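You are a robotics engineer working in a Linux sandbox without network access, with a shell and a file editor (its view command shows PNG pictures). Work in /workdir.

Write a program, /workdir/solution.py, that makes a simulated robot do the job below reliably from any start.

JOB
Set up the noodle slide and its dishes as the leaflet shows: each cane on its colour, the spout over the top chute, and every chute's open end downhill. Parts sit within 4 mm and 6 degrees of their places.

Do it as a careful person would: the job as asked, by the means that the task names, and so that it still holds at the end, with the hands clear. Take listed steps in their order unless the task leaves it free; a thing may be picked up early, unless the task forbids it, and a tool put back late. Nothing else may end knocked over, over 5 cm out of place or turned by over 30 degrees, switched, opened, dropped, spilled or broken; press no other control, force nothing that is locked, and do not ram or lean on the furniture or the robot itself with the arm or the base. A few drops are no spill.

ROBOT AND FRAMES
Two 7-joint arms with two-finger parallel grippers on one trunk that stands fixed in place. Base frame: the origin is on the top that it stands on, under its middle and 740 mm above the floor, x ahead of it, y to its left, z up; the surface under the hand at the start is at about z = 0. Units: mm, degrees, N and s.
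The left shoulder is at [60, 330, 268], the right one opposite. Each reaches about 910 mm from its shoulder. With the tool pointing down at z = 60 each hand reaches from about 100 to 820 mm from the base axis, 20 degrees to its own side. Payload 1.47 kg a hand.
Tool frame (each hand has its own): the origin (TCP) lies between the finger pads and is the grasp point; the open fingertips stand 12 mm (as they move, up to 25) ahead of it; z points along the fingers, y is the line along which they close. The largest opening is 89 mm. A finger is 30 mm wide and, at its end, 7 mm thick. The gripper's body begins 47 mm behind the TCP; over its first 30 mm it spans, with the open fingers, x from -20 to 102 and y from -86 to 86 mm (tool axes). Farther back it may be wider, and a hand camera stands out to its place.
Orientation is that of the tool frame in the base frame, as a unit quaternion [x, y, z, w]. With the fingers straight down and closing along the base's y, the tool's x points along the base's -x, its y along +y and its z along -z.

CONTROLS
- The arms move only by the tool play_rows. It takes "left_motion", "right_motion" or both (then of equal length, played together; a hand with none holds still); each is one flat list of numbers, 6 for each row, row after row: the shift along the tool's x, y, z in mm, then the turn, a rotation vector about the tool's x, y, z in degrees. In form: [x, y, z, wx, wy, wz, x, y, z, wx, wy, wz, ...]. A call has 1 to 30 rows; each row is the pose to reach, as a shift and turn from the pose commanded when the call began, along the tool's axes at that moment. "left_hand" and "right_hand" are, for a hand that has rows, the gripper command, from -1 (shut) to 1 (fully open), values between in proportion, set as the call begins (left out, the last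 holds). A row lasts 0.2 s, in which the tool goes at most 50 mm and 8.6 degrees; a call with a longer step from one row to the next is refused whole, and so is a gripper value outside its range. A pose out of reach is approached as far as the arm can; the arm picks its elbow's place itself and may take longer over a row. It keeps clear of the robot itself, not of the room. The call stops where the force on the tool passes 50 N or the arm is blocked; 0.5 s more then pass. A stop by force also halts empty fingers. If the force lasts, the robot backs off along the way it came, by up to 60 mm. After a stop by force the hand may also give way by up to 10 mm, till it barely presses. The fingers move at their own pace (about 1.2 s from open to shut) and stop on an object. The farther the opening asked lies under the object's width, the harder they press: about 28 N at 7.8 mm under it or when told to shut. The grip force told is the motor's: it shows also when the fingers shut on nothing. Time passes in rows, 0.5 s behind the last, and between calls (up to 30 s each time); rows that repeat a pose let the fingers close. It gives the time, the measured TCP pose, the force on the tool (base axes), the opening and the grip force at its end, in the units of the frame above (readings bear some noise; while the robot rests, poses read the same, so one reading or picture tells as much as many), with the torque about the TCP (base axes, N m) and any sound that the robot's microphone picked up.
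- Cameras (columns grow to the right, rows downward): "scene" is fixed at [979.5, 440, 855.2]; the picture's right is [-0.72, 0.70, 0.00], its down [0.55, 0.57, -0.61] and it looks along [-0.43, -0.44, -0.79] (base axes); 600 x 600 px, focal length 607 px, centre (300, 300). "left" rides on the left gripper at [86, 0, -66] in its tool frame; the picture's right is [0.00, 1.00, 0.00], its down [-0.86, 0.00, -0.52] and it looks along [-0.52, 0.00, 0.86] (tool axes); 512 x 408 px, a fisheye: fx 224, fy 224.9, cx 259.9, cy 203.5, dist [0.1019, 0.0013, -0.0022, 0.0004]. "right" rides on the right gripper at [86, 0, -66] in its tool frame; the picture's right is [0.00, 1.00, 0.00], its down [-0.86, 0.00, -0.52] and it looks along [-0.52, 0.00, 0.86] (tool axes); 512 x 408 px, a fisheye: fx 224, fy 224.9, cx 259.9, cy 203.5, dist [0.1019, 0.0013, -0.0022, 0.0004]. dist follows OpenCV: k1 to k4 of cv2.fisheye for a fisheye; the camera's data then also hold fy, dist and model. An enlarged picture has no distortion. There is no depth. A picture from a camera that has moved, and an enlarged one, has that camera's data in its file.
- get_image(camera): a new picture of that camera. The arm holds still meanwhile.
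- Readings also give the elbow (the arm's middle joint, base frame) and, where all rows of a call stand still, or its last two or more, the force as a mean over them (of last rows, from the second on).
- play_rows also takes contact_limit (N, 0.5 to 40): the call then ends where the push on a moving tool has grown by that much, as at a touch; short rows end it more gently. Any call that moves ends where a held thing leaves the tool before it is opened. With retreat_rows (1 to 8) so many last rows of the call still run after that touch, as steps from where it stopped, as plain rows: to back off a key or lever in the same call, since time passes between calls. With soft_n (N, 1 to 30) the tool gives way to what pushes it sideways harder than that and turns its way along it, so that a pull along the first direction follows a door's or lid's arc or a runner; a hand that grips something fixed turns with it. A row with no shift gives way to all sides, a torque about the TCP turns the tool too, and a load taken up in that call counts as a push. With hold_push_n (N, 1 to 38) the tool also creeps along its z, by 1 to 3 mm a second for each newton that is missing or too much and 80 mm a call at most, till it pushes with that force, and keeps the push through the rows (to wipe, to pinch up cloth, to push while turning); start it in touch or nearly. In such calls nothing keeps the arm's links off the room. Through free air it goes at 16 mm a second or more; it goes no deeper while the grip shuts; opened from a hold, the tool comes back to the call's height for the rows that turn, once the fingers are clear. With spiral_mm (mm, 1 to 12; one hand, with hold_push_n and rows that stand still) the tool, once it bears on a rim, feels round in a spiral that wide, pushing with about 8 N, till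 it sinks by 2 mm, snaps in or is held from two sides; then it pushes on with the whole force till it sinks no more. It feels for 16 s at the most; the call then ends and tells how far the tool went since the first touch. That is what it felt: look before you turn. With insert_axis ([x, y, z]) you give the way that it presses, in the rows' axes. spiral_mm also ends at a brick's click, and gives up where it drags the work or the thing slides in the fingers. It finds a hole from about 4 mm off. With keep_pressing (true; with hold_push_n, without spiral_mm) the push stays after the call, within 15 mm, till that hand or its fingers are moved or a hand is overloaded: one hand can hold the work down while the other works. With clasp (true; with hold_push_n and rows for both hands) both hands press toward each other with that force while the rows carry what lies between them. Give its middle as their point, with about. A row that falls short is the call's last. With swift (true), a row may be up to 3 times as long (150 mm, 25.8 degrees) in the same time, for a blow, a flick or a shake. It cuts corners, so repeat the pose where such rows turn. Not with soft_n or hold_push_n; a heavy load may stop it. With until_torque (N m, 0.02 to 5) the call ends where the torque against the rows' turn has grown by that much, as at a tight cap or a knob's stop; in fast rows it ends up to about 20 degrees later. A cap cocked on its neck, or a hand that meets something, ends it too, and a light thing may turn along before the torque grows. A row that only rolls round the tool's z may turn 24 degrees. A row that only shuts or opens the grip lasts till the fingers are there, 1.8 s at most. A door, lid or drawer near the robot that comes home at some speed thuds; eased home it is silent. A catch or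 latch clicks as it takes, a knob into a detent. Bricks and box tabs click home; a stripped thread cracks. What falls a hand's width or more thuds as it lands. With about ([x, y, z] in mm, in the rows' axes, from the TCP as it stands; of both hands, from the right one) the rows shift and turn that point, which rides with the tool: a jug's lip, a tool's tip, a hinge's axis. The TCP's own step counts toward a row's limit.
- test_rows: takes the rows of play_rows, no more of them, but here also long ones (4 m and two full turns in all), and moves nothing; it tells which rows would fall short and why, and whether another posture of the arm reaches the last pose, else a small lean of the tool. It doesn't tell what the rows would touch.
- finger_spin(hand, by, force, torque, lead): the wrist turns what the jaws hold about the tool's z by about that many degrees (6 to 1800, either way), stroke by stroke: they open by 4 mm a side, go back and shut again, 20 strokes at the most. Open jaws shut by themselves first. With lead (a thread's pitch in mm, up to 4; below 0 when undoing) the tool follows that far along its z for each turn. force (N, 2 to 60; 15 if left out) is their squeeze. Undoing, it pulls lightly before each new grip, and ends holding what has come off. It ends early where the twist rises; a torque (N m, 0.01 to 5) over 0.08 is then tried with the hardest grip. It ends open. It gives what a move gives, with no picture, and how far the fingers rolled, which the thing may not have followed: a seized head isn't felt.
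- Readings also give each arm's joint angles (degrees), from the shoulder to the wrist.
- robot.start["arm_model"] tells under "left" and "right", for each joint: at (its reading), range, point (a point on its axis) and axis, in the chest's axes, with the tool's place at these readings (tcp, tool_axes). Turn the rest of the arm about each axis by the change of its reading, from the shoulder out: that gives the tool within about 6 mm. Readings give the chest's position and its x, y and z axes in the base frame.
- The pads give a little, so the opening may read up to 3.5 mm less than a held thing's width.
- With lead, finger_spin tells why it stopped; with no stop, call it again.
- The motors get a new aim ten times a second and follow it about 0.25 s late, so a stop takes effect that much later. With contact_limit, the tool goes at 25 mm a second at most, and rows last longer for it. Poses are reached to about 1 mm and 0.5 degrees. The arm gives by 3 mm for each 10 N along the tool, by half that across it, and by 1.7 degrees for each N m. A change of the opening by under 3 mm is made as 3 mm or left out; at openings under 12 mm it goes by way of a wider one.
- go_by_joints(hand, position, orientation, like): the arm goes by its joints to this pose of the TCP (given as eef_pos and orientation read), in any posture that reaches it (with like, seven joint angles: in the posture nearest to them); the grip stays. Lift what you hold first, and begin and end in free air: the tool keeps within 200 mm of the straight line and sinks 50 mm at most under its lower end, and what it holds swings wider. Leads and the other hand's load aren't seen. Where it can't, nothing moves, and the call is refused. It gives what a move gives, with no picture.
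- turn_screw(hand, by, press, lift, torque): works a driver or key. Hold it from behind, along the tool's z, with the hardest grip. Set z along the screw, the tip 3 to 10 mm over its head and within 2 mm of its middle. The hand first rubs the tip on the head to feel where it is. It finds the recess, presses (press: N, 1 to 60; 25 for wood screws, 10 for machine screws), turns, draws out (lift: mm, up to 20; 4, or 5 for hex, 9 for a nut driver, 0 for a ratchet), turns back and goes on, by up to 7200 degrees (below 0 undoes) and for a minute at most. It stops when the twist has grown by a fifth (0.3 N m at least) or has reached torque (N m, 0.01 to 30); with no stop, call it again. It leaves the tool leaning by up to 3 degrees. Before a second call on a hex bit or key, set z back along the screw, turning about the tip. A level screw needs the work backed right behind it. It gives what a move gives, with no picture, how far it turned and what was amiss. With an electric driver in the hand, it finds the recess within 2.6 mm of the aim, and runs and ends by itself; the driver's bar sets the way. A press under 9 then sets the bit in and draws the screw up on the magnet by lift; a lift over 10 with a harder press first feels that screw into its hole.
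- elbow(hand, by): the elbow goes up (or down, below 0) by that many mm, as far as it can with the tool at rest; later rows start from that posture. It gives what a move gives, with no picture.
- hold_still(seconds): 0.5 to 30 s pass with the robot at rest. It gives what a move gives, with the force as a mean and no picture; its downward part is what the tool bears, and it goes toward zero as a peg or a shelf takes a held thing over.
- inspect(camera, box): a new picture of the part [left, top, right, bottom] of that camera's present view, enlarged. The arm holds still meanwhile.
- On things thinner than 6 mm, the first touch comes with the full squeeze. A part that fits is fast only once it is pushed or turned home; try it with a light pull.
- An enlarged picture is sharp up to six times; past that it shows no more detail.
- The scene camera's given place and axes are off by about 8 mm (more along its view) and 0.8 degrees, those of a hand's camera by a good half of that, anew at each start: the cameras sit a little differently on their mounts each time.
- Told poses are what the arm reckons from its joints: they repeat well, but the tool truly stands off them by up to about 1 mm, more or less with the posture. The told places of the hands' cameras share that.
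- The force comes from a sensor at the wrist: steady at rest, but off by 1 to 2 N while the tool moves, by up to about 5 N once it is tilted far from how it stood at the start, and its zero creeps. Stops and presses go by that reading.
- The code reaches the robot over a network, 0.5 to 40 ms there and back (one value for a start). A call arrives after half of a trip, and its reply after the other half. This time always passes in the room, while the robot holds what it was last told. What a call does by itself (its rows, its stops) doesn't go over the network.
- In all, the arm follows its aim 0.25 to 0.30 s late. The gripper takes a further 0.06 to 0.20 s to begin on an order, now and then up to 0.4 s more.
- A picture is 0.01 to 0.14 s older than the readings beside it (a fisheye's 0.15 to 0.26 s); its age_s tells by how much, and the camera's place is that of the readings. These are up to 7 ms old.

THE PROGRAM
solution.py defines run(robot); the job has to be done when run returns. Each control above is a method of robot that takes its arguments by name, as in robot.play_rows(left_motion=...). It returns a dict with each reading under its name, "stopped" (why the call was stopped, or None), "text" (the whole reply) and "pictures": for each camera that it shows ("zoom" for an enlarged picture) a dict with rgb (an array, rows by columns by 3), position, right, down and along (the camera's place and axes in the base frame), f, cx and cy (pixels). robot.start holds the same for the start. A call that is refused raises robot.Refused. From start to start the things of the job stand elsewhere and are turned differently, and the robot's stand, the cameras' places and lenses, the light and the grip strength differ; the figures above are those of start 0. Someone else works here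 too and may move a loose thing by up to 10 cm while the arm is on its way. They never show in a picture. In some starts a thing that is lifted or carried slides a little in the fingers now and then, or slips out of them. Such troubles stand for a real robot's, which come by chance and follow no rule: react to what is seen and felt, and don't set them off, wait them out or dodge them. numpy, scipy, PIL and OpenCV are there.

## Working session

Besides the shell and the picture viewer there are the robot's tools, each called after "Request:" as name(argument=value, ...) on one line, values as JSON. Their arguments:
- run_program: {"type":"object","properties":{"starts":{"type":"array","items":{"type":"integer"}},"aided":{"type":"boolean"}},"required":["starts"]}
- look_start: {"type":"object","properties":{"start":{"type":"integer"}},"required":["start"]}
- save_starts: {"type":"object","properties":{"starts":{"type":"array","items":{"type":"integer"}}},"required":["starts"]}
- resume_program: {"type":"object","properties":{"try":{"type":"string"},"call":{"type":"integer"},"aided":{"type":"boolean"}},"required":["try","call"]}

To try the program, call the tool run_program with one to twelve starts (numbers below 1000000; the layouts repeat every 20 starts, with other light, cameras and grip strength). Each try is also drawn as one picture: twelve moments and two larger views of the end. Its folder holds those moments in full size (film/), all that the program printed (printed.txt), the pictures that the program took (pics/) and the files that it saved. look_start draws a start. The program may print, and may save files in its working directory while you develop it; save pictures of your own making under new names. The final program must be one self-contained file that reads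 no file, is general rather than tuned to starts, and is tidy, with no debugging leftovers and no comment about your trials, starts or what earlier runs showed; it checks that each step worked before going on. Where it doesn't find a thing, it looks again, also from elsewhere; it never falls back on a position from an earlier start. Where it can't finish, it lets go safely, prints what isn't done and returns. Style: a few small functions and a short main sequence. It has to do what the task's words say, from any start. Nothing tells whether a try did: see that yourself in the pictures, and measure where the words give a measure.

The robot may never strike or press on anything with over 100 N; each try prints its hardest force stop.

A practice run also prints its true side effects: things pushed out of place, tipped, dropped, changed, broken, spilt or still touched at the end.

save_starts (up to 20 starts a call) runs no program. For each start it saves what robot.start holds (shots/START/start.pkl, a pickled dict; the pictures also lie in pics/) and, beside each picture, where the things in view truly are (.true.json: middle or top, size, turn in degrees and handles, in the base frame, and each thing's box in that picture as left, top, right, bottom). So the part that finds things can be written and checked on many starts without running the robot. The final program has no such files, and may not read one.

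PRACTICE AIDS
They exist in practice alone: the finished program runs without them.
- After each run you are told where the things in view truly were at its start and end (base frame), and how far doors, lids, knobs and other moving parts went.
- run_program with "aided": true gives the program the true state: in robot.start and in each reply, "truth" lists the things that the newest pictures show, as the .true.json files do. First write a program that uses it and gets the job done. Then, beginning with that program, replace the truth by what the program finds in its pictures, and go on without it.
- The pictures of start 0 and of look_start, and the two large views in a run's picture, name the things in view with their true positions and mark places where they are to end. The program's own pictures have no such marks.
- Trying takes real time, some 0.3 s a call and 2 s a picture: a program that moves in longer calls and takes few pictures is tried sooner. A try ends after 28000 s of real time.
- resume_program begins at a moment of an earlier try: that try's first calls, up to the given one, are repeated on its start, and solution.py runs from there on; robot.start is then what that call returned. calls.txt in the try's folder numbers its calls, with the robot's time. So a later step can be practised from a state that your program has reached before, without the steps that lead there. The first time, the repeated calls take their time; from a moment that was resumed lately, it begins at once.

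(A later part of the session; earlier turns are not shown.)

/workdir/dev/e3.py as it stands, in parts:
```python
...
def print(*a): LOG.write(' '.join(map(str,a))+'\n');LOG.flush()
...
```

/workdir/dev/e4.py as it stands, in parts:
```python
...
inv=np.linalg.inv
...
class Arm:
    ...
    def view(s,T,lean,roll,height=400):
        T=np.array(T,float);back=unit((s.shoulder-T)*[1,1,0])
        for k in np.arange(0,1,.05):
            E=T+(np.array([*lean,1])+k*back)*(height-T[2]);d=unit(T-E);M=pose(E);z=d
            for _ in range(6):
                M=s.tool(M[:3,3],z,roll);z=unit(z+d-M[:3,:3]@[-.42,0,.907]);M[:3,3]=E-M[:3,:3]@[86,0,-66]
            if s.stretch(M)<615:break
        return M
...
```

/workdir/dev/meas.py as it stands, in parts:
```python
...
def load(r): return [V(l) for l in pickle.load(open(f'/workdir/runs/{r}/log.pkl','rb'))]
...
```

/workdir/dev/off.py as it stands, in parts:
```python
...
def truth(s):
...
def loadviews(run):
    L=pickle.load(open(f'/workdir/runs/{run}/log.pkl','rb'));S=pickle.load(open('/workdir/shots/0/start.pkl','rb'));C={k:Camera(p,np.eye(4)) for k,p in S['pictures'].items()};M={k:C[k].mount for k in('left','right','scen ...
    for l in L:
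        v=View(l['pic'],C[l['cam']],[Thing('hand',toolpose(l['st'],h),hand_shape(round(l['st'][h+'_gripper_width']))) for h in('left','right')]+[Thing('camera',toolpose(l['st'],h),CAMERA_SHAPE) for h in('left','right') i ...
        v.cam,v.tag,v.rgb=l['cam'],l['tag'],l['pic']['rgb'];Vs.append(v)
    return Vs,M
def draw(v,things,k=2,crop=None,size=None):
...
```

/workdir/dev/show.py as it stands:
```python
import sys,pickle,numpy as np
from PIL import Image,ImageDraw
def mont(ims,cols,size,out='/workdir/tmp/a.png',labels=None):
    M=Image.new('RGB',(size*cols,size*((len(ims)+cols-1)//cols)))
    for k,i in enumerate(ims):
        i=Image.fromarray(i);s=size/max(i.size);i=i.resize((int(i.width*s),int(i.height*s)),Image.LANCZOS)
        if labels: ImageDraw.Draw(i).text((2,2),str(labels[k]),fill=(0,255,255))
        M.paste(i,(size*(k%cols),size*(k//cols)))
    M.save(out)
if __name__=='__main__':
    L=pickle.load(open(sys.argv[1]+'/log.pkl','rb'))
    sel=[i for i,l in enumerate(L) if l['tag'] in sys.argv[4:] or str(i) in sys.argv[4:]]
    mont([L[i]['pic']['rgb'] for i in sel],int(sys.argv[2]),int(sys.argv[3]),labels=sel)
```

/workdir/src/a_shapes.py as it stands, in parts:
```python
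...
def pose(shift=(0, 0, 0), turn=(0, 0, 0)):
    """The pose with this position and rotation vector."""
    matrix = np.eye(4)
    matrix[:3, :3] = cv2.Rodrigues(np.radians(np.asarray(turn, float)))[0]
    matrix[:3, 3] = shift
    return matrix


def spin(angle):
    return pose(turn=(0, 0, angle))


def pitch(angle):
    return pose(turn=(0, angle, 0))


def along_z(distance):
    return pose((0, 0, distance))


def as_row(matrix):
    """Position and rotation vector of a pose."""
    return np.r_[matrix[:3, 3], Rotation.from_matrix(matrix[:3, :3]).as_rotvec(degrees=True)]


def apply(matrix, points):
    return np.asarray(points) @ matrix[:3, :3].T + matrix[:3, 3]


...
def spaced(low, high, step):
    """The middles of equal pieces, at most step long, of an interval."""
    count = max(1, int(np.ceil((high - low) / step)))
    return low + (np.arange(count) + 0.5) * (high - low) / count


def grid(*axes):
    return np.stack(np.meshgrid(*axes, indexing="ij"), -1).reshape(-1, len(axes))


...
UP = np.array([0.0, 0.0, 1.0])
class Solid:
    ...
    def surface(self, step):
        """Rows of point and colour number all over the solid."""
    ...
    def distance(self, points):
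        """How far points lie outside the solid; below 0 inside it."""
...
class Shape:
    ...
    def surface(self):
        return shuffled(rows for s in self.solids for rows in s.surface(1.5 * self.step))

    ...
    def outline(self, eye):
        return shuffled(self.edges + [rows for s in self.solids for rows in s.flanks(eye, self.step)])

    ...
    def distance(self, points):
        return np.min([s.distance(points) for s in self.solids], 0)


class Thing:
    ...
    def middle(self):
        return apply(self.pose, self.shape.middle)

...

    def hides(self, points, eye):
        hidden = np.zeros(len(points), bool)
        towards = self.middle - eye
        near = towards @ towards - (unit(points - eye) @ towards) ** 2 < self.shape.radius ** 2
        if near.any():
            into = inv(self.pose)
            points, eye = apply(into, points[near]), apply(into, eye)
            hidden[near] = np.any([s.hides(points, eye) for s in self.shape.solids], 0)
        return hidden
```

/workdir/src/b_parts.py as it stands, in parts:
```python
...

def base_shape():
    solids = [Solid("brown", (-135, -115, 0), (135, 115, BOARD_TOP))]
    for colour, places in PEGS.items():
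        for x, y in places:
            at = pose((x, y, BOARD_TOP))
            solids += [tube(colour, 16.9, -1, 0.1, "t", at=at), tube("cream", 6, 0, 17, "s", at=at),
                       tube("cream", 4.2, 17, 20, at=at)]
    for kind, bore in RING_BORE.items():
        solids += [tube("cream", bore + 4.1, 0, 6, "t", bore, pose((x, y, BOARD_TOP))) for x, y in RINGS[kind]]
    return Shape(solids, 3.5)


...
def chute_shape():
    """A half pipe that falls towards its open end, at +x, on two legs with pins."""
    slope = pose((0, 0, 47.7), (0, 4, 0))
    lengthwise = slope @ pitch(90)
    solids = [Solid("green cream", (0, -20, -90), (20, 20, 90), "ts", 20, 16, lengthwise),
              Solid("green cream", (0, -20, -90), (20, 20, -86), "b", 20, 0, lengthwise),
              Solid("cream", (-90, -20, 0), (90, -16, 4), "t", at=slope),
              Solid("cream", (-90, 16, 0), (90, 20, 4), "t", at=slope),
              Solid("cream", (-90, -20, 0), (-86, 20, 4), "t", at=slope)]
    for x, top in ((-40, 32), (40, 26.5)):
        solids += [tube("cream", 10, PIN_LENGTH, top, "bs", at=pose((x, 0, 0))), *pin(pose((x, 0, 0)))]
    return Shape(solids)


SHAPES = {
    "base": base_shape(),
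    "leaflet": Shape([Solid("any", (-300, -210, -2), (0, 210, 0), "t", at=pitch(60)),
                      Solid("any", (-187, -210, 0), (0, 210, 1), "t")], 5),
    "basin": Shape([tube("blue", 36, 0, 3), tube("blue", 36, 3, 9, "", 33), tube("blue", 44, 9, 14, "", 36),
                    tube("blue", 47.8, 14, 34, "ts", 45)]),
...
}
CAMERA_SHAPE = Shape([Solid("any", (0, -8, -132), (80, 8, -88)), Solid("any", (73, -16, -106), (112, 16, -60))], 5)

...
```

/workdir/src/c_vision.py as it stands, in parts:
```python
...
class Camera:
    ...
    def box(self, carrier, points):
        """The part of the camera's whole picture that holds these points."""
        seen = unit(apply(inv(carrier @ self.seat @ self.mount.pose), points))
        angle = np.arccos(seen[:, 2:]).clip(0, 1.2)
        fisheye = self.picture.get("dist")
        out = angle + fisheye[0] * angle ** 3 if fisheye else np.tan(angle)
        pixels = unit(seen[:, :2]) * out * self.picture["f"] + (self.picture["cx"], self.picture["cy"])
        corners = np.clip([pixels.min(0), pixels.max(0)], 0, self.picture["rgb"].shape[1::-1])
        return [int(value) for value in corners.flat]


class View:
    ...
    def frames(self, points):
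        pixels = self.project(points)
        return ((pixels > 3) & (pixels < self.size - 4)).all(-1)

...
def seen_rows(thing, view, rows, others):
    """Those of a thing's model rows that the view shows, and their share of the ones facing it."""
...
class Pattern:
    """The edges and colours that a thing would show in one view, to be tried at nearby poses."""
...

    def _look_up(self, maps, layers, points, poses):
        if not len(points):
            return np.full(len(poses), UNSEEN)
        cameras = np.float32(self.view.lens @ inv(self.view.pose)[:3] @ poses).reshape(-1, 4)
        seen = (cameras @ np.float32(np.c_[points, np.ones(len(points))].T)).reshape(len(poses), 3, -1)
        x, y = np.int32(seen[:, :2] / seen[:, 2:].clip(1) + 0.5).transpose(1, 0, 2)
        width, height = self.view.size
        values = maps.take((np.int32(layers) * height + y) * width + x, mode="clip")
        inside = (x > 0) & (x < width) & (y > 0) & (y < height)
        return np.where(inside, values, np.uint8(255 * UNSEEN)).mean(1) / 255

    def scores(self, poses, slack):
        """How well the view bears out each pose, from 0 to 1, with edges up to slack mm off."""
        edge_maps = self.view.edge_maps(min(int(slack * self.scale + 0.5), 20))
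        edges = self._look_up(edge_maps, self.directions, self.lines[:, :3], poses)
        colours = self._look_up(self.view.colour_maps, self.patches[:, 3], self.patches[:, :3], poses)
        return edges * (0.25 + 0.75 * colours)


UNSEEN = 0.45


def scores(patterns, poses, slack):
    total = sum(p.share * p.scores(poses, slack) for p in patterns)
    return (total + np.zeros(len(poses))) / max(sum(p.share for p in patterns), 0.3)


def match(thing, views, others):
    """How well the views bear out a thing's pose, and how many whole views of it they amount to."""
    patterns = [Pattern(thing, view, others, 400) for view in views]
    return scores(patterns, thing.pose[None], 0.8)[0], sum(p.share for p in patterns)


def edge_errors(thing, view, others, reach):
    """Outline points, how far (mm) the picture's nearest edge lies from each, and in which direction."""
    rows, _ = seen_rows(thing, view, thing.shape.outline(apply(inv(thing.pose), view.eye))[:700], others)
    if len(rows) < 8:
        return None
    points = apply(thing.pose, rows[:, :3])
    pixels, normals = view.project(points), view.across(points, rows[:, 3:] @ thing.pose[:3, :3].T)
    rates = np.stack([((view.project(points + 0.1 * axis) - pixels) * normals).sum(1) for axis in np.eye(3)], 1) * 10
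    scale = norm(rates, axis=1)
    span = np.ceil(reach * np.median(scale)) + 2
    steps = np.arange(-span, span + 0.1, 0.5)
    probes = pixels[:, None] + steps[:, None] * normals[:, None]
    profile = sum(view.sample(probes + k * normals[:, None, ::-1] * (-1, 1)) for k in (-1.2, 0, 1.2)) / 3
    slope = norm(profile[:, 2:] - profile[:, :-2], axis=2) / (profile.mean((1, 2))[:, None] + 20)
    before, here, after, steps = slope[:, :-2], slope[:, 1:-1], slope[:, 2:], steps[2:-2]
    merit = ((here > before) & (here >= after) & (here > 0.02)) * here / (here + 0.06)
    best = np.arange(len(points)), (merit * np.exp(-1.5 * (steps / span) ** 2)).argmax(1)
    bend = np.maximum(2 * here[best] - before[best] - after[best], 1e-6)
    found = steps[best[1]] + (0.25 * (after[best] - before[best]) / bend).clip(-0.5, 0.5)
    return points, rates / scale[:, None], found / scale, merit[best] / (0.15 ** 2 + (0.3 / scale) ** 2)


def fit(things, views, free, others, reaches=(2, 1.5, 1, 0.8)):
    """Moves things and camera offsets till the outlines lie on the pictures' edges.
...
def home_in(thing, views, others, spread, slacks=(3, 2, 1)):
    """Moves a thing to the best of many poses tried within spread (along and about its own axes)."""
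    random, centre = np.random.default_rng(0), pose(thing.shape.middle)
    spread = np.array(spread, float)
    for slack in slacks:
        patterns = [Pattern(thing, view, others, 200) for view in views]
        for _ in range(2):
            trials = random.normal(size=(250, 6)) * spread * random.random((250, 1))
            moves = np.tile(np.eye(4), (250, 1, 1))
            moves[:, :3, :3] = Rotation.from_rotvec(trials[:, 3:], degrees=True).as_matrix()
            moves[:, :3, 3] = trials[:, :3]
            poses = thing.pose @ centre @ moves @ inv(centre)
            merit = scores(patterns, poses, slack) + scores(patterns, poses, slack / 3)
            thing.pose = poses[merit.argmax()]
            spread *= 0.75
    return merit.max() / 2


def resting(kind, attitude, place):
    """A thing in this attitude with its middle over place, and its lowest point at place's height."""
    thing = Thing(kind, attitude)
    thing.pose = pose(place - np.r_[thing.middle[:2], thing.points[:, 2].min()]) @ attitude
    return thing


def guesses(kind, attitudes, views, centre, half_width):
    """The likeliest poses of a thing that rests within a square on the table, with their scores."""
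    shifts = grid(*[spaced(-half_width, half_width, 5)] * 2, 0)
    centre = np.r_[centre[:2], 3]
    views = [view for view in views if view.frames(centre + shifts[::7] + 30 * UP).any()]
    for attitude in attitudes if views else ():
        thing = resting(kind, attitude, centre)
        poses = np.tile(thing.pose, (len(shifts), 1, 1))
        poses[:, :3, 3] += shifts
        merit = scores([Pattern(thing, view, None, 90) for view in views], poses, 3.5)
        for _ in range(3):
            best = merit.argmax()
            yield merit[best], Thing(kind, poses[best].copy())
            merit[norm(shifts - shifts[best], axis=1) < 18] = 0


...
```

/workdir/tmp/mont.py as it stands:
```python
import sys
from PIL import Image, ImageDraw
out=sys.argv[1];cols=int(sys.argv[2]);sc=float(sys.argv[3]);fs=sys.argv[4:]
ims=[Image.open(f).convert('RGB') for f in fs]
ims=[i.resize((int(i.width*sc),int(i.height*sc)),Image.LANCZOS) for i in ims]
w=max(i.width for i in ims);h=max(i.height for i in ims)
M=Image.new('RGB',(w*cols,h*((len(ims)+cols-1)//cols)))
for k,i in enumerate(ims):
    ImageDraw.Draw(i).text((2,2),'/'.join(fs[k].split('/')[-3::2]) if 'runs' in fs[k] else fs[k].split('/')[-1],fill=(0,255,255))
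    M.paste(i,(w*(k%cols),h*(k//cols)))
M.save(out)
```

View /workdir/tmp/a.png

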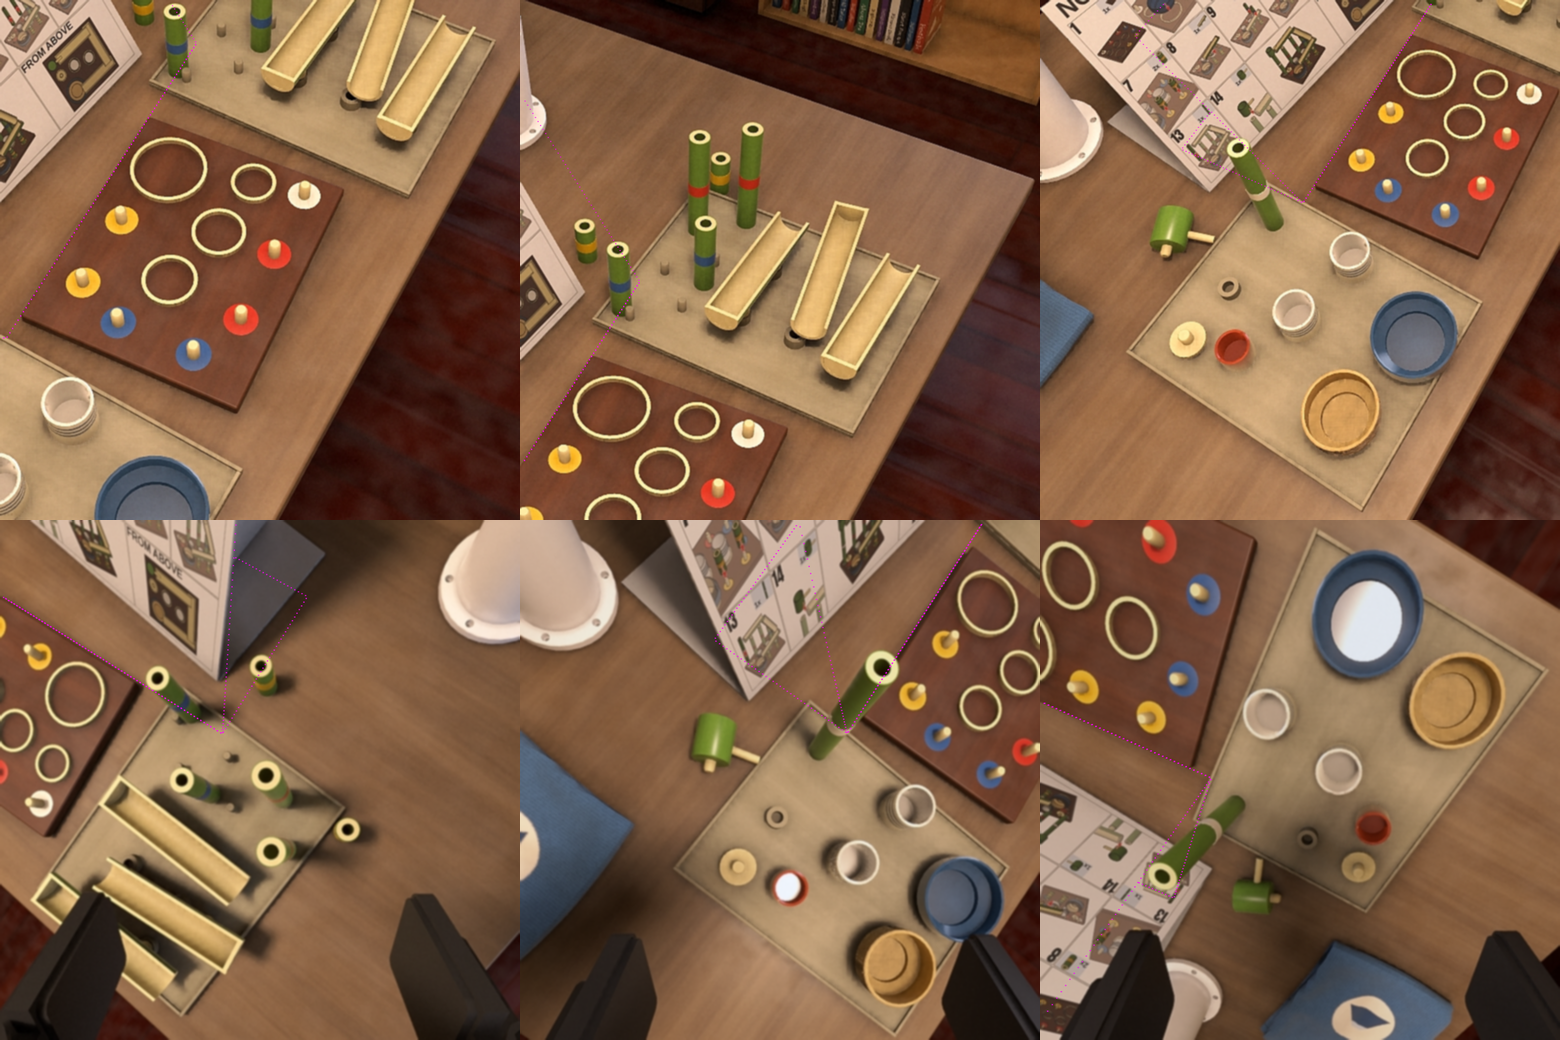

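```bash
cd /workdir && python3 - <<'E'
p='src/c_vision.py';s=open(p).read()
a=s.index('    def _look_up');b=s.index('def edge_errors')
s=s[:a]+'''    def _look_up(self, maps, layers, points, poses):
        """For each pose, the maps' mean over the points that are in the picture, and their share."""
        cameras = np.float32(self.view.lens @ inv(self.view.pose)[:3] @ poses).reshape(-1, 4)
        seen = (cameras @ np.float32(np.c_[points, np.ones(len(points))].T)).reshape(len(poses), 3, -1)
        x, y = np.int32(seen[:, :2] / seen[:, 2:].clip(1) + 0.5).transpose(1, 0, 2)
        width, height = self.view.image.shape[1::-1]
        inside = (x > 0) & (x < width) & (y > 0) & (y < height)
        values = maps.take((np.int32(layers) * height + y) * width + x, mode="clip") * inside
        count = inside.sum(1)
        return values.sum(1) / (255 * count.clip(1)), count / max(len(points), 1)

    def scores(self, poses, slack):
        """How well the view bears out each pose (0 to 1) with edges up to slack mm off, and how much it shows."""
        edge_maps = self.view.edge_maps(min(int(slack * self.scale + 0.5), 20))
        edges, framed = self._look_up(edge_maps, self.directions, self.lines[:, :3], poses)
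        colours, _ = self._look_up(self.view.colour_maps, self.patches[:, 3], self.patches[:, :3], poses)
        return edges * (0.25 + 0.75 * colours), self.share * framed


def scores(patterns, poses, slack):
    """The views' mean score for each pose, less for a pose that they hardly show."""
    merits, shares = np.array([pattern.scores(poses, slack) for pattern in patterns]).swapaxes(0, 1)
    shown = shares.sum(0)
    return (merits * shares).sum(0) / np.maximum(shown, min(2, shown.max()) + 1e-6)


def match(thing, views, others):
    """How well the views bear out a thing's pose, and how many whole views of it they amount to."""
    patterns = [Pattern(thing, view, others, 400) for view in views]
    return scores(patterns, thing.pose[None], 0.8)[0], sum(pattern.share for pattern in patterns)


'''+s[b:]
s=s.replace('''    rows, _ = seen_rows(thing, view, thing.shape.outline(apply(inv(thing.pose), view.eye))[:700], others)
''','''    rows = thing.shape.outline(apply(inv(thing.pose), view.eye))
    rows, _ = seen_rows(thing, view, rows[view.frames(apply(thing.pose, rows[:, :3]))][:700], others)
''')
s=s.replace("if fisheye else","if fisheye is not None else")
s=s.replace("pose(thing.shape.middle)\n    spread","along_z(thing.shape.middle[2])\n    spread")
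a=s.index('def guesses')
s=s[:a]+'''def guesses(kind, attitudes, views, spots):
    """The likeliest poses, with their scores, of a thing that rests on one of these spots."""
    tiles = np.unique((spots[:, :2] - spots[:, :2].min(0)) // 150, axis=0, return_inverse=True)[1].ravel()
    for tile in range(tiles.max() + 1):
        centre = spots[tiles == tile].mean(0)
        shifts = spots[tiles == tile] - centre
        near = [view for view in views if view.frames(centre + shifts + 30 * UP).any()]
        for attitude in attitudes if near else ():
            thing = resting(kind, attitude, centre)
            poses = np.tile(thing.pose, (len(shifts), 1, 1))
            poses[:, :3, 3] += shifts
            merit = scores([Pattern(thing, view, None, 90) for view in near], poses, 3.5)
            for _ in range(3):
                best = merit.argmax()
                yield merit[best], Thing(kind, poses[best].copy())
                merit[norm(shifts - shifts[best], axis=1) < 18] = 0


def distinct(ranked, count, known=()):
    """The best few of (score, thing) pairs, without near repeats and those that clash with known things."""
    kept = []
    for _, thing in sorted(ranked, key=lambda pair: -pair[0]):
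        new = all(norm(thing.middle - k.middle) > 14 or norm(thing.pose[:3, :3] - k.pose[:3, :3]) > 0.6 for k in kept)
        if new and not thing.clashes(known):
            kept.append(thing)
        if len(kept) == count:
            break
    return kept


def pin_down(thing, views, others):
    """Makes a rough pose exact, and tells how well the views bear it out."""
    views = [view for view in views if view.frames(thing.middle)] or views
    lean = min(300 / thing.shape.radius, 8)
    home_in(thing, views, others, (4, 4, 4, lean, lean, lean))
    if thing.kind in SPINS:
        turned = [Thing(thing.kind, thing.pose @ spin(angle)) for angle in SPINS[thing.kind]]
        thing.pose = max(turned, key=lambda t: home_in(t, views, others, (2, 2, 2, 5, 5, 5), (2,))).pose
    fit([thing], views, {thing: (3, 3, 3, lean, lean, lean)}, others)
    return match(thing, views, others)[0]
'''
open(p,'w').write(s)
p='src/a_shapes.py';s=open(p).read()
s=s.replace('''    def hides(self, points, eye):
        hidden =''','''    def clashes(self, others):
        points = apply(self.pose, self.shape.surface[:100, :3])
        return any((other.shape.distance(apply(inv(other.pose), points)) < 0.5).mean() > 0.12 for other in others
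                   if norm(other.middle - self.middle) < other.shape.radius + self.shape.radius)

    def hides(self, points, eye):
        hidden =''')
open(p,'w').write(s)
p='src/b_parts.py';s=open(p).read()
s=s.replace('''CAMERA_SHAPE =''','''# For the parts that are not round: turns about their own z in which they look much the same.
SPINS = {"chute": (0, 180), "spout": range(0, 360, 20)}
CAMERA_SHAPE =''')
open(p,'w').write(s)
E
cat > tmp/t2.py <<'E'
from off import *
TILTS={'spout':(37,90)}
def attitudes(kind):
    for tilt in TILTS.get(kind,(0,)):
        step=360 if tilt==0 and kind not in SPINS else 650/SHAPES[kind].radius
        for a in spaced(0,360,step): yield spin(a)@pitch(tilt)@spin(90 if tilt else 0)
ims=[]
for s in map(int,sys.argv[1:]):
    Vs,M=loadviews(f'007_start{s}');m,b=pickle.load(open(f'tmp/cal_{s}.pkl','rb'))
    for k in M:M[k].pose=m[k]
    T=truth(s);known=[Thing('base',b)];V=[v for v in Vs if v.tag=='side']
    spots=grid(np.arange(200,745,5),np.arange(-600,500,5),3);spots=spots[known[0].shape.distance(apply(inv(b),spots))>0]
    for kind in list(SHAPES)[2:]:
        t0=time.time();n={'cup':2,'chute':3}.get(kind,2 if 'cane' in kind else 1)
        G=list(guesses(kind,list(attitudes(kind)),V,spots));t1=time.time();g={id(t):sc for sc,t in G}
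        C=distinct(G,n+3,known);sc=[pin_down(c,V,known) for c in C]
        print(s,kind,'%.1f %.1f'%(t1-t0,time.time()-t1),' | '.join('%.2f %.2f %.0f'%(g[id(c)],x,min([norm(c.middle-t.middle) for t in T if t.kind==kind] or [-1])) for c,x in zip(C,sc)))
        if kind=='spout':
            c=C[np.argmax(sc)];ims+=[draw(v,[c],4,c.middle,60) for v in V if v.frames(c.middle)][:4]
mont(ims,4,300,f'tmp/a{sys.argv[1]}.png')
E
(./py tmp/t2.py 1 9 > tmp/o1.txt & ./py tmp/t2.py 10 13 > tmp/o2.txt; wait); cat tmp/o1.txt tmp/o2.txt; python3 tmp/mont.py tmp/a.png 1 1 tmp/a1.png tmp/a10.png
```

```text
1 basin 1.2 0.5 0.92 0.90 2 | 0.51 0.86 8 | 0.49 0.91 3 | 0.48 0.90 2
1 basket 0.3 0.4 0.68 0.82 1 | 0.46 0.82 6 | 0.45 0.81 5 | 0.44 0.33 600
1 cup 0.3 0.5 0.78 0.75 4 | 0.72 0.41 226 | 0.71 0.75 10 | 0.65 0.47 217 | 0.64 0.46 252
1 pot 0.3 0.3 0.77 0.69 3 | 0.39 0.29 575 | 0.38 0.35 97 | 0.34 0.25 590
1 lid 0.3 0.4 0.90 0.87 2 | 0.62 0.40 569 | 0.59 0.45 72 | 0.56 0.49 190
1 chute 20.0 1.1 0.82 0.82 2 | 0.80 0.82 2 | 0.78 0.81 1 | 0.74 0.68 33 | 0.73 0.77 3 | 0.73 0.79 1
1 spout 16.9 1.2 0.72 0.62 -1 | 0.61 0.44 -1 | 0.61 0.45 -1 | 0.58 0.44 -1
1 yellow cane 0.3 0.5 0.68 0.64 1 | 0.59 0.60 1 | 0.46 0.35 420 | 0.41 0.35 123 | 0.41 0.34 82
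1 blue cane 0.3 0.5 0.63 0.59 1 | 0.55 0.61 1 | 0.52 0.45 526 | 0.44 0.37 81 | 0.43 0.33 511
1 red cane 0.3 0.5 0.61 0.67 1 | 0.57 0.53 565 | 0.56 0.62 1 | 0.51 0.44 549 | 0.40 0.36 539
1 white cane 0.3 0.6 0.78 0.77 -1 | 0.45 0.78 -1 | 0.42 0.39 -1 | 0.38 0.22 -1 | 0.35 0.39 -1
9 basin 1.0 0.4 0.88 0.86 2 | 0.56 0.87 2 | 0.49 0.58 495 | 0.43 0.87 2
9 basket 0.3 0.3 0.74 0.78 5 | 0.59 0.75 4 | 0.45 0.79 3 | 0.44 0.79 7
9 cup 0.3 0.5 0.82 0.78 3 | 0.79 0.78 2 | 0.79 0.52 199 | 0.70 0.50 213 | 0.68 0.49 200
9 pot 0.3 0.3 0.76 0.67 1 | 0.38 0.33 544 | 0.36 0.32 122 | 0.34 0.26 551
9 lid 0.3 0.4 0.90 0.86 2 | 0.65 0.48 71 | 0.58 0.82 3 | 0.49 0.41 209
9 chute 20.5 1.2 0.79 0.78 1 | 0.72 0.75 1 | 0.70 0.78 1 | 0.67 0.59 33 | 0.67 0.73 2 | 0.66 0.75 2
9 spout 16.7 1.6 0.58 0.51 -1 | 0.56 0.45 -1 | 0.54 0.66 -1 | 0.54 0.43 -1
9 yellow cane 0.3 0.5 0.68 0.62 0 | 0.67 0.65 1 | 0.49 0.35 73 | 0.44 0.33 96 | 0.44 0.31 48
9 blue cane 0.3 0.5 0.72 0.62 3 | 0.58 0.59 1 | 0.48 0.44 507 | 0.44 0.35 49 | 0.40 0.37 102
9 red cane 0.4 0.6 0.61 0.58 1 | 0.57 0.52 562 | 0.56 0.59 1 | 0.46 0.35 552 | 0.44 0.31 53
9 white cane 0.3 0.6 0.78 0.75 -1 | 0.42 0.27 -1 | 0.39 0.38 -1 | 0.39 0.38 -1 | 0.37 0.44 -1
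10 basin 1.2 0.5 0.85 0.87 2 | 0.53 0.77 7 | 0.50 0.87 2 | 0.46 0.44 474
10 basket 0.3 0.3 0.80 0.84 2 | 0.61 0.82 6 | 0.49 0.82 6 | 0.40 0.30 669
10 cup 0.3 0.5 0.79 0.68 2 | 0.75 0.70 2 | 0.68 0.45 218 | 0.65 0.41 228 | 0.64 0.43 392
10 pot 0.3 0.2 0.71 0.61 3 | 0.55 0.30 300 | 0.53 0.32 284 | 0.53 0.33 336
10 lid 0.3 0.3 0.65 0.45 422 | 0.63 0.40 554 | 0.60 0.45 412 | 0.60 0.55 2
10 chute 20.9 1.2 0.82 0.80 2 | 0.80 0.76 3 | 0.76 0.73 4 | 0.75 0.79 2 | 0.74 0.75 3 | 0.69 0.77 2
10 spout 17.9 2.2 0.71 0.60 -1 | 0.64 0.62 -1 | 0.57 0.60 -1 | 0.55 0.35 -1
10 yellow cane 0.3 0.4 0.70 0.69 2 | 0.59 0.57 2 | 0.47 0.33 120 | 0.46 0.39 145 | 0.42 0.27 229
10 blue cane 0.3 0.5 0.78 0.77 2 | 0.62 0.62 2 | 0.50 0.42 557 | 0.44 0.39 64 | 0.44 0.40 55
10 red cane 0.4 0.5 0.63 0.65 2 | 0.61 0.54 566 | 0.60 0.62 3 | 0.42 0.38 120 | 0.42 0.36 58
10 white cane 0.3 0.6 0.76 0.72 -1 | 0.46 0.44 -1 | 0.46 0.42 -1 | 0.45 0.28 -1 | 0.39 0.72 -1
13 basin 1.0 0.4 0.92 0.90 1 | 0.48 0.86 6 | 0.48 0.87 5 | 0.38 0.35 423
13 basket 0.3 0.4 0.86 0.82 3 | 0.57 0.83 7 | 0.53 0.83 1 | 0.42 0.26 574
13 cup 0.3 0.4 0.83 0.82 6 | 0.81 0.82 5 | 0.67 0.49 271 | 0.65 0.44 245 | 0.58 0.36 411
13 pot 0.3 0.2 0.76 0.62 0 | 0.58 0.35 336 | 0.57 0.33 299 | 0.56 0.35 555
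13 lid 0.3 0.3 0.92 0.86 1 | 0.60 0.44 259 | 0.59 0.37 70 | 0.54 0.32 619
13 chute 19.7 1.1 0.89 0.88 1 | 0.85 0.84 1 | 0.79 0.85 1 | 0.79 0.84 2 | 0.76 0.84 1 | 0.73 0.84 2
13 spout 16.6 1.6 0.68 0.74 -1 | 0.64 0.63 -1 | 0.54 0.49 -1 | 0.53 0.46 -1
13 yellow cane 0.3 0.5 0.77 0.72 2 | 0.58 0.52 1 | 0.50 0.39 145 | 0.46 0.35 122 | 0.44 0.38 476
13 blue cane 0.3 0.5 0.74 0.73 1 | 0.67 0.69 1 | 0.51 0.46 412 | 0.46 0.32 402 | 0.45 0.34 115
13 red cane 0.3 0.5 0.63 0.67 1 | 0.61 0.65 1 | 0.53 0.52 565 | 0.48 0.45 559 | 0.44 0.34 87
13 white cane 0.3 0.6 0.80 0.78 -1 | 0.45 0.39 -1 | 0.41 0.54 -1 | 0.40 0.28 -1 | 0.39 0.29 -1
```

View /workdir/tmp/a.png

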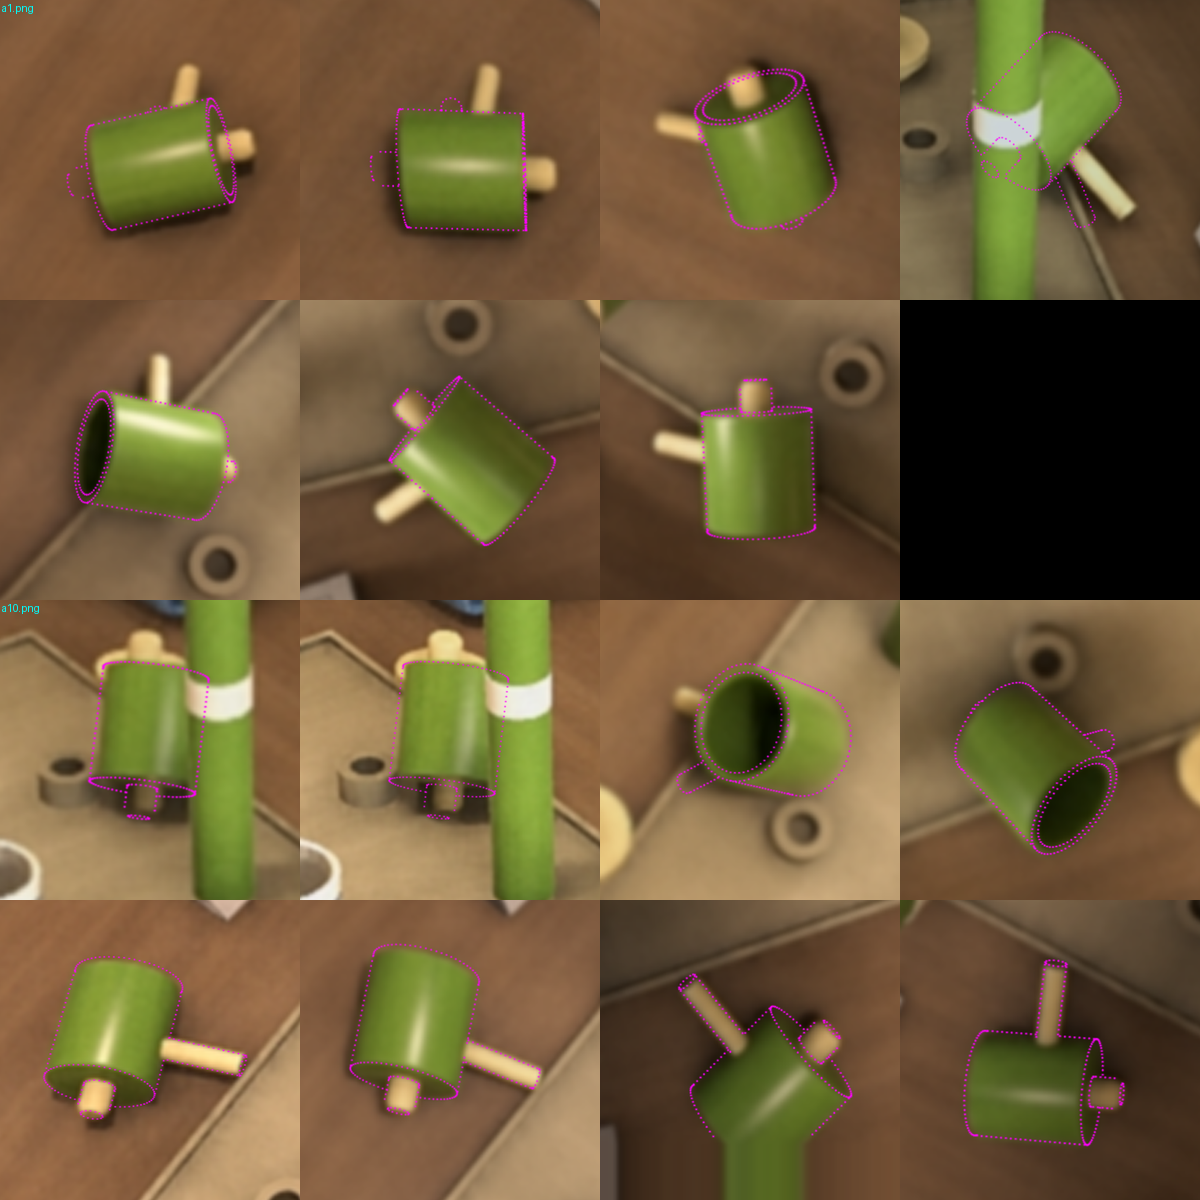

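```bash
cd /workdir && python3 - <<'E'
p='src/c_vision.py';s=open(p).read()
a=s.index('def pin_down')
s=s[:a]+'''def evidence(thing, views, others):
    """How much more of the pictures' edges a pose explains than it misses."""
    patterns = [Pattern(thing, view, others, 400) for view in views]
    return sum(len(p.lines) * (p.edges(thing.pose[None], slack)[0][0] - 0.4) for p in patterns for slack in (1, 2))


def pin_down(thing, views, others, slack=4):
    """Makes a pose that is up to slack mm off exact, and tells how well the views bear it out."""
    views = [view for view in views if view.frames(thing.middle)] or views
    results = []
    for lean, handicap in ((0.5, 0), (min(400 / thing.shape.radius, 10), 0.04)):
        trial = Thing(thing.kind, thing.pose)
        home_in(trial, views, others, (slack, slack, slack, lean, lean, 3))
        fit([trial], views, {trial: (3, 3, 3, lean, lean, 3)}, others)
        if thing.kind in LOOK_ALIKES:
            alikes = [Thing(thing.kind, trial.pose @ change) for change in LOOK_ALIKES[thing.kind]]
            trial = max(alikes, key=lambda alike: evidence(alike, views, others))
            fit([trial], views, {trial: (3, 3, 3, 3, 3, 8)}, others, (3, 2, 1.5, 1, 0.8))
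        results.append((match(trial, views, others)[0] - handicap, trial.pose))
    score, thing.pose = max(results, key=lambda result: result[0])
    return score
'''
a=s.index('    def scores(self');b=s.index('def scores(patterns')
s=s[:a]+'''    def edges(self, poses, slack):
        maps = self.view.edge_maps(min(int(slack * self.scale + 0.5), 20))
        return self._look_up(maps, self.directions, self.lines[:, :3], poses)

    def scores(self, poses, slack):
        """How well the view bears out each pose (0 to 1) with edges up to slack mm off, and how much it shows."""
        edges, framed = self.edges(poses, slack)
        colours, _ = self._look_up(self.view.colour_maps, self.patches[:, 3], self.patches[:, :3], poses)
        return edges * (0.25 + 0.75 * colours), self.share * framed


'''+s[b:]
open(p,'w').write(s)
p='src/b_parts.py';s=open(p).read()
a=s.index('# For the parts that are not round');b=s.index('CAMERA_SHAPE =')
s=s[:a]+'''# For the parts that are not round: the changes of pose after which they look much the same.
LOOK_ALIKES = {"chute": [TROUGH @ spin(angle) @ inv(TROUGH) for angle in (0, 180)],
               "spout": [along_z(35) @ pitch(flip) @ along_z(-35) @ spin(angle)
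                         for flip in (0, 180) for angle in range(0, 360, 10)]}
'''+s[b:]
s=s.replace('''    slope = pose((0, 0, 47.7), (0, 4, 0))
''','').replace('slope @','TROUGH @').replace('at=slope','at=TROUGH').replace('''

def base_shape''','''TROUGH = pose((0, 0, 47.7), (0, 4, 0))


def base_shape''')
open(p,'w').write(s)
E
cat > tmp/t3.py <<'E'
from off import *
for s in range(20):
    seen={}
    for c in ['scene','left','right']:
        for t in json.load(open(f'/workdir/shots/{s}/pics/000_{c}.true.json'))['things']:
            if t['tilt']>0: seen[t['name'],t['tilt'],t['foot_top_z'][0]]=1
    print(s,*seen,end=' ')
print()
s=1
Vs,M=loadviews(f'007_start{s}');m,b=pickle.load(open(f'tmp/cal_{s}.pkl','rb'))
for k in M:M[k].pose=m[k]
V=[v for v in Vs if v.tag=='spout']
C=distinct(guesses('spout',[spin(a)@pitch(90)@spin(90) for a in range(0,360,15)],V,grid(np.arange(230,300,5),np.arange(-340,-270,5),1)),2)
sc=[pin_down(c,V,[]) for c in C];c=C[np.argmax(sc)];print(sc,c.pose)
fit([c],V,{c:(3,)*6,**{v.offset:(1,1,1,.1,.1,.1) for v in V}},[]);print(match(c,V,[]))
mont([draw(v,[c],3,c.middle,50) for v in V],4,400,'tmp/b.png')
E
sed -i 's/kind not in SPINS/kind not in LOOK_ALIKES/; s/np.arange(200,745,5),np.arange(-600,500,5)/np.arange(200,745,5),np.arange(-520,420,5)/; s/mont(ims,4,300/mont(ims,8,200/' tmp/t2.py; ./py tmp/t3.py
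(./py tmp/t2.py 1 9 > tmp/o1.txt & ./py tmp/t2.py 10 13 > tmp/o2.txt; wait); cat tmp/o1.txt tmp/o2.txt | grep -E "cup|basket|lid|chute|spout"; python3 tmp/mont.py tmp/a.png 1 1  tmp/b.png tmp/a1.png tmp/a10.png
```

```text
0 1 2 3 4 5 6 7 8 9 10 ('pot lid', 6, -1.0) 11 12 13 14 15 16 17 18 19 
[np.float64(0.7268261319244522), np.float64(0.7272206986530229)] [[  -0.58    0.2    -0.79  287.06]
 [   0.75   -0.24   -0.61 -287.8 ]
 [  -0.31   -0.95   -0.01   20.79]
 [   0.      0.      0.      1.  ]]
(np.float64(0.8233653896329626), np.float64(4.0))
1 basket 0.3 0.8 0.69 0.82 1 | 0.46 0.32 602 | 0.45 0.81 1 | 0.45 0.82 1
1 cup 0.2 1.0 0.78 0.72 1 | 0.74 0.68 1 | 0.71 0.42 227 | 0.64 0.41 249 | 0.63 0.46 217
1 lid 0.2 0.8 0.91 0.86 2 | 0.62 0.38 566 | 0.59 0.43 71 | 0.56 0.48 192
1 chute 17.7 3.3 0.82 0.82 2 | 0.80 0.78 2 | 0.78 0.81 1 | 0.75 0.69 33 | 0.74 0.79 1 | 0.72 0.77 1
1 spout 15.0 5.5 0.71 0.72 -1 | 0.60 0.47 -1 | 0.60 0.72 -1 | 0.58 0.41 -1
9 basket 0.3 0.8 0.75 0.80 2 | 0.43 0.79 3 | 0.43 0.79 2 | 0.43 0.80 3
9 cup 0.3 1.2 0.82 0.80 2 | 0.81 0.78 2 | 0.77 0.48 201 | 0.70 0.47 211 | 0.67 0.48 201
9 lid 0.3 0.8 0.91 0.86 1 | 0.68 0.48 71 | 0.49 0.37 209 | 0.48 0.29 669
9 chute 19.3 3.4 0.79 0.78 1 | 0.72 0.75 1 | 0.70 0.77 1 | 0.68 0.59 33 | 0.67 0.73 2 | 0.67 0.71 1
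9 spout 16.3 7.7 0.59 0.55 -1 | 0.59 0.40 -1 | 0.57 0.62 -1 | 0.53 0.34 -1
10 basket 0.3 0.7 0.78 0.84 2 | 0.46 0.84 2 | 0.42 0.83 2 | 0.39 0.31 672
10 cup 0.2 1.1 0.77 0.68 2 | 0.75 0.70 1 | 0.68 0.44 218 | 0.65 0.39 388 | 0.65 0.42 226
10 lid 0.3 0.7 0.65 0.45 426 | 0.62 0.43 415 | 0.62 0.41 90 | 0.60 0.53 2
10 chute 18.0 3.2 0.81 0.79 2 | 0.80 0.76 3 | 0.74 0.71 3 | 0.73 0.73 6 | 0.73 0.75 3 | 0.70 0.71 6
10 spout 15.2 11.5 0.72 0.61 -1 | 0.62 0.57 -1 | 0.60 0.55 -1 | 0.56 0.34 -1
13 basket 0.3 0.8 0.85 0.84 1 | 0.63 0.83 1 | 0.55 0.84 1 | 0.39 0.28 575
13 cup 0.2 0.8 0.84 0.76 5 | 0.81 0.78 5 | 0.67 0.46 270 | 0.66 0.40 237 | 0.57 0.37 244
13 lid 0.2 0.7 0.92 0.87 1 | 0.61 0.39 69 | 0.60 0.45 261 | 0.55 0.34 808
13 chute 18.2 3.1 0.89 0.88 1 | 0.85 0.84 1 | 0.80 0.85 1 | 0.78 0.84 1 | 0.76 0.82 2 | 0.73 0.88 1
13 spout 15.2 7.1 0.69 0.74 -1 | 0.65 0.73 -1 | 0.56 0.47 -1 | 0.55 0.42 -1
```

View /workdir/tmp/a.png

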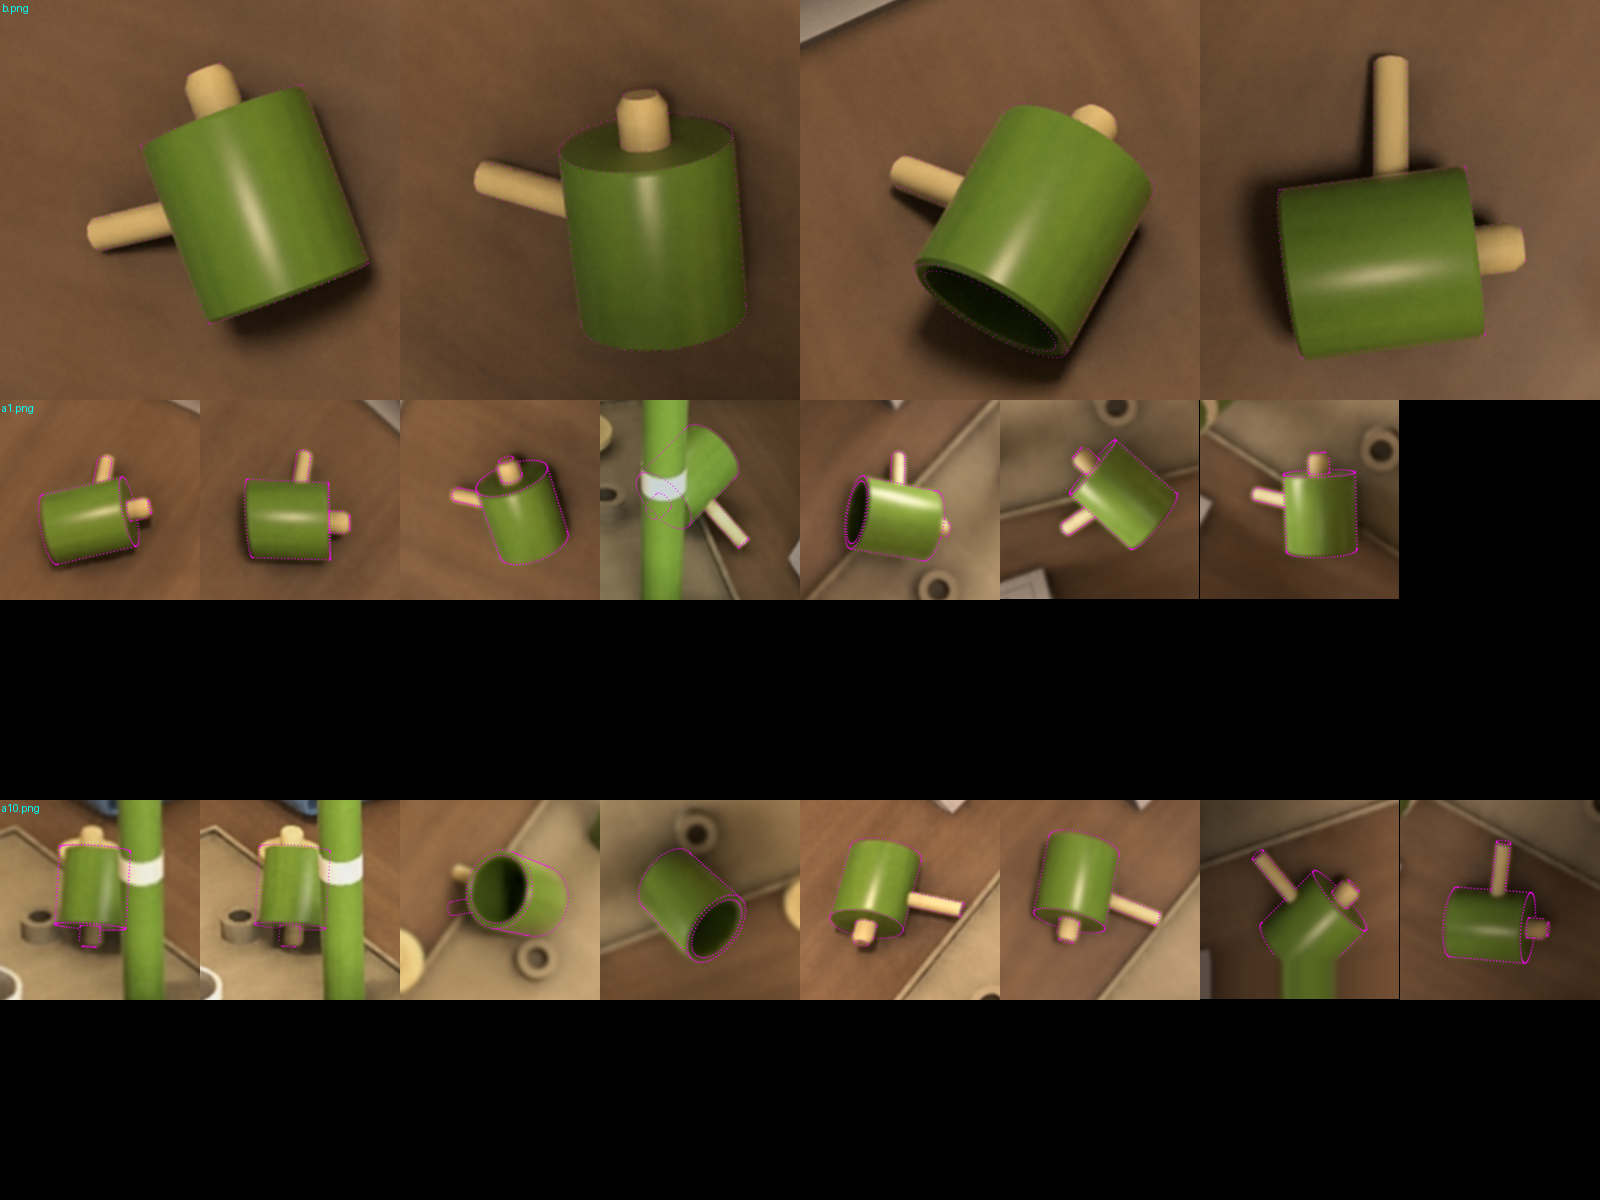

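```bash
cd /workdir && cat > tmp/t3.py <<'E'
from off import *
sz={}
for s in range(20):
    for t in json.load(open(f'/workdir/shots/{s}/pics/000_scene.true.json'))['things']: sz.setdefault(t['name'],set()).add(tuple(t['size']))
print({k:len(v) for k,v in sz.items()})
s=13
Vs,M=loadviews(f'007_start{s}');m,b=pickle.load(open(f'tmp/cal_{s}.pkl','rb'))
for k in M:M[k].pose=m[k]
T=truth(s);ims=[]
for t in T:
  if t.kind=='cup':
    V=[v for v in Vs if v.tag=='side' and v.frames(t.middle)]
    c=Thing('cup',pose((2,1,-3))@t.pose);sc=pin_down(c,V,[]);print(as_row(c.pose)-as_row(t.pose),sc,match(t,V,[]))
    ims+=[draw(v,[c],4,c.middle,45) for v in V][:5]
mont(ims,5,300)
E
./py tmp/t3.py
```

```text
{'noodle slide base': 1, 'basin': 1, 'draining basket': 1, 'dipping cup': 1, 'ginger pot': 1, 'pot lid': 1, 'yellow banded cane': 1, 'bamboo chute': 1, 'blue banded cane': 1, 'red banded cane': 1}
[-8.63  5.64 -1.28 -8.79 13.33 -1.54] 0.7874278449561719 (np.float64(0.7332540637273486), np.float64(4.0))
[-11.47   0.24  -0.78  11.36  10.     1.19] 0.7714276656380916 (np.float64(0.7194170311846453), np.float64(4.0))
```

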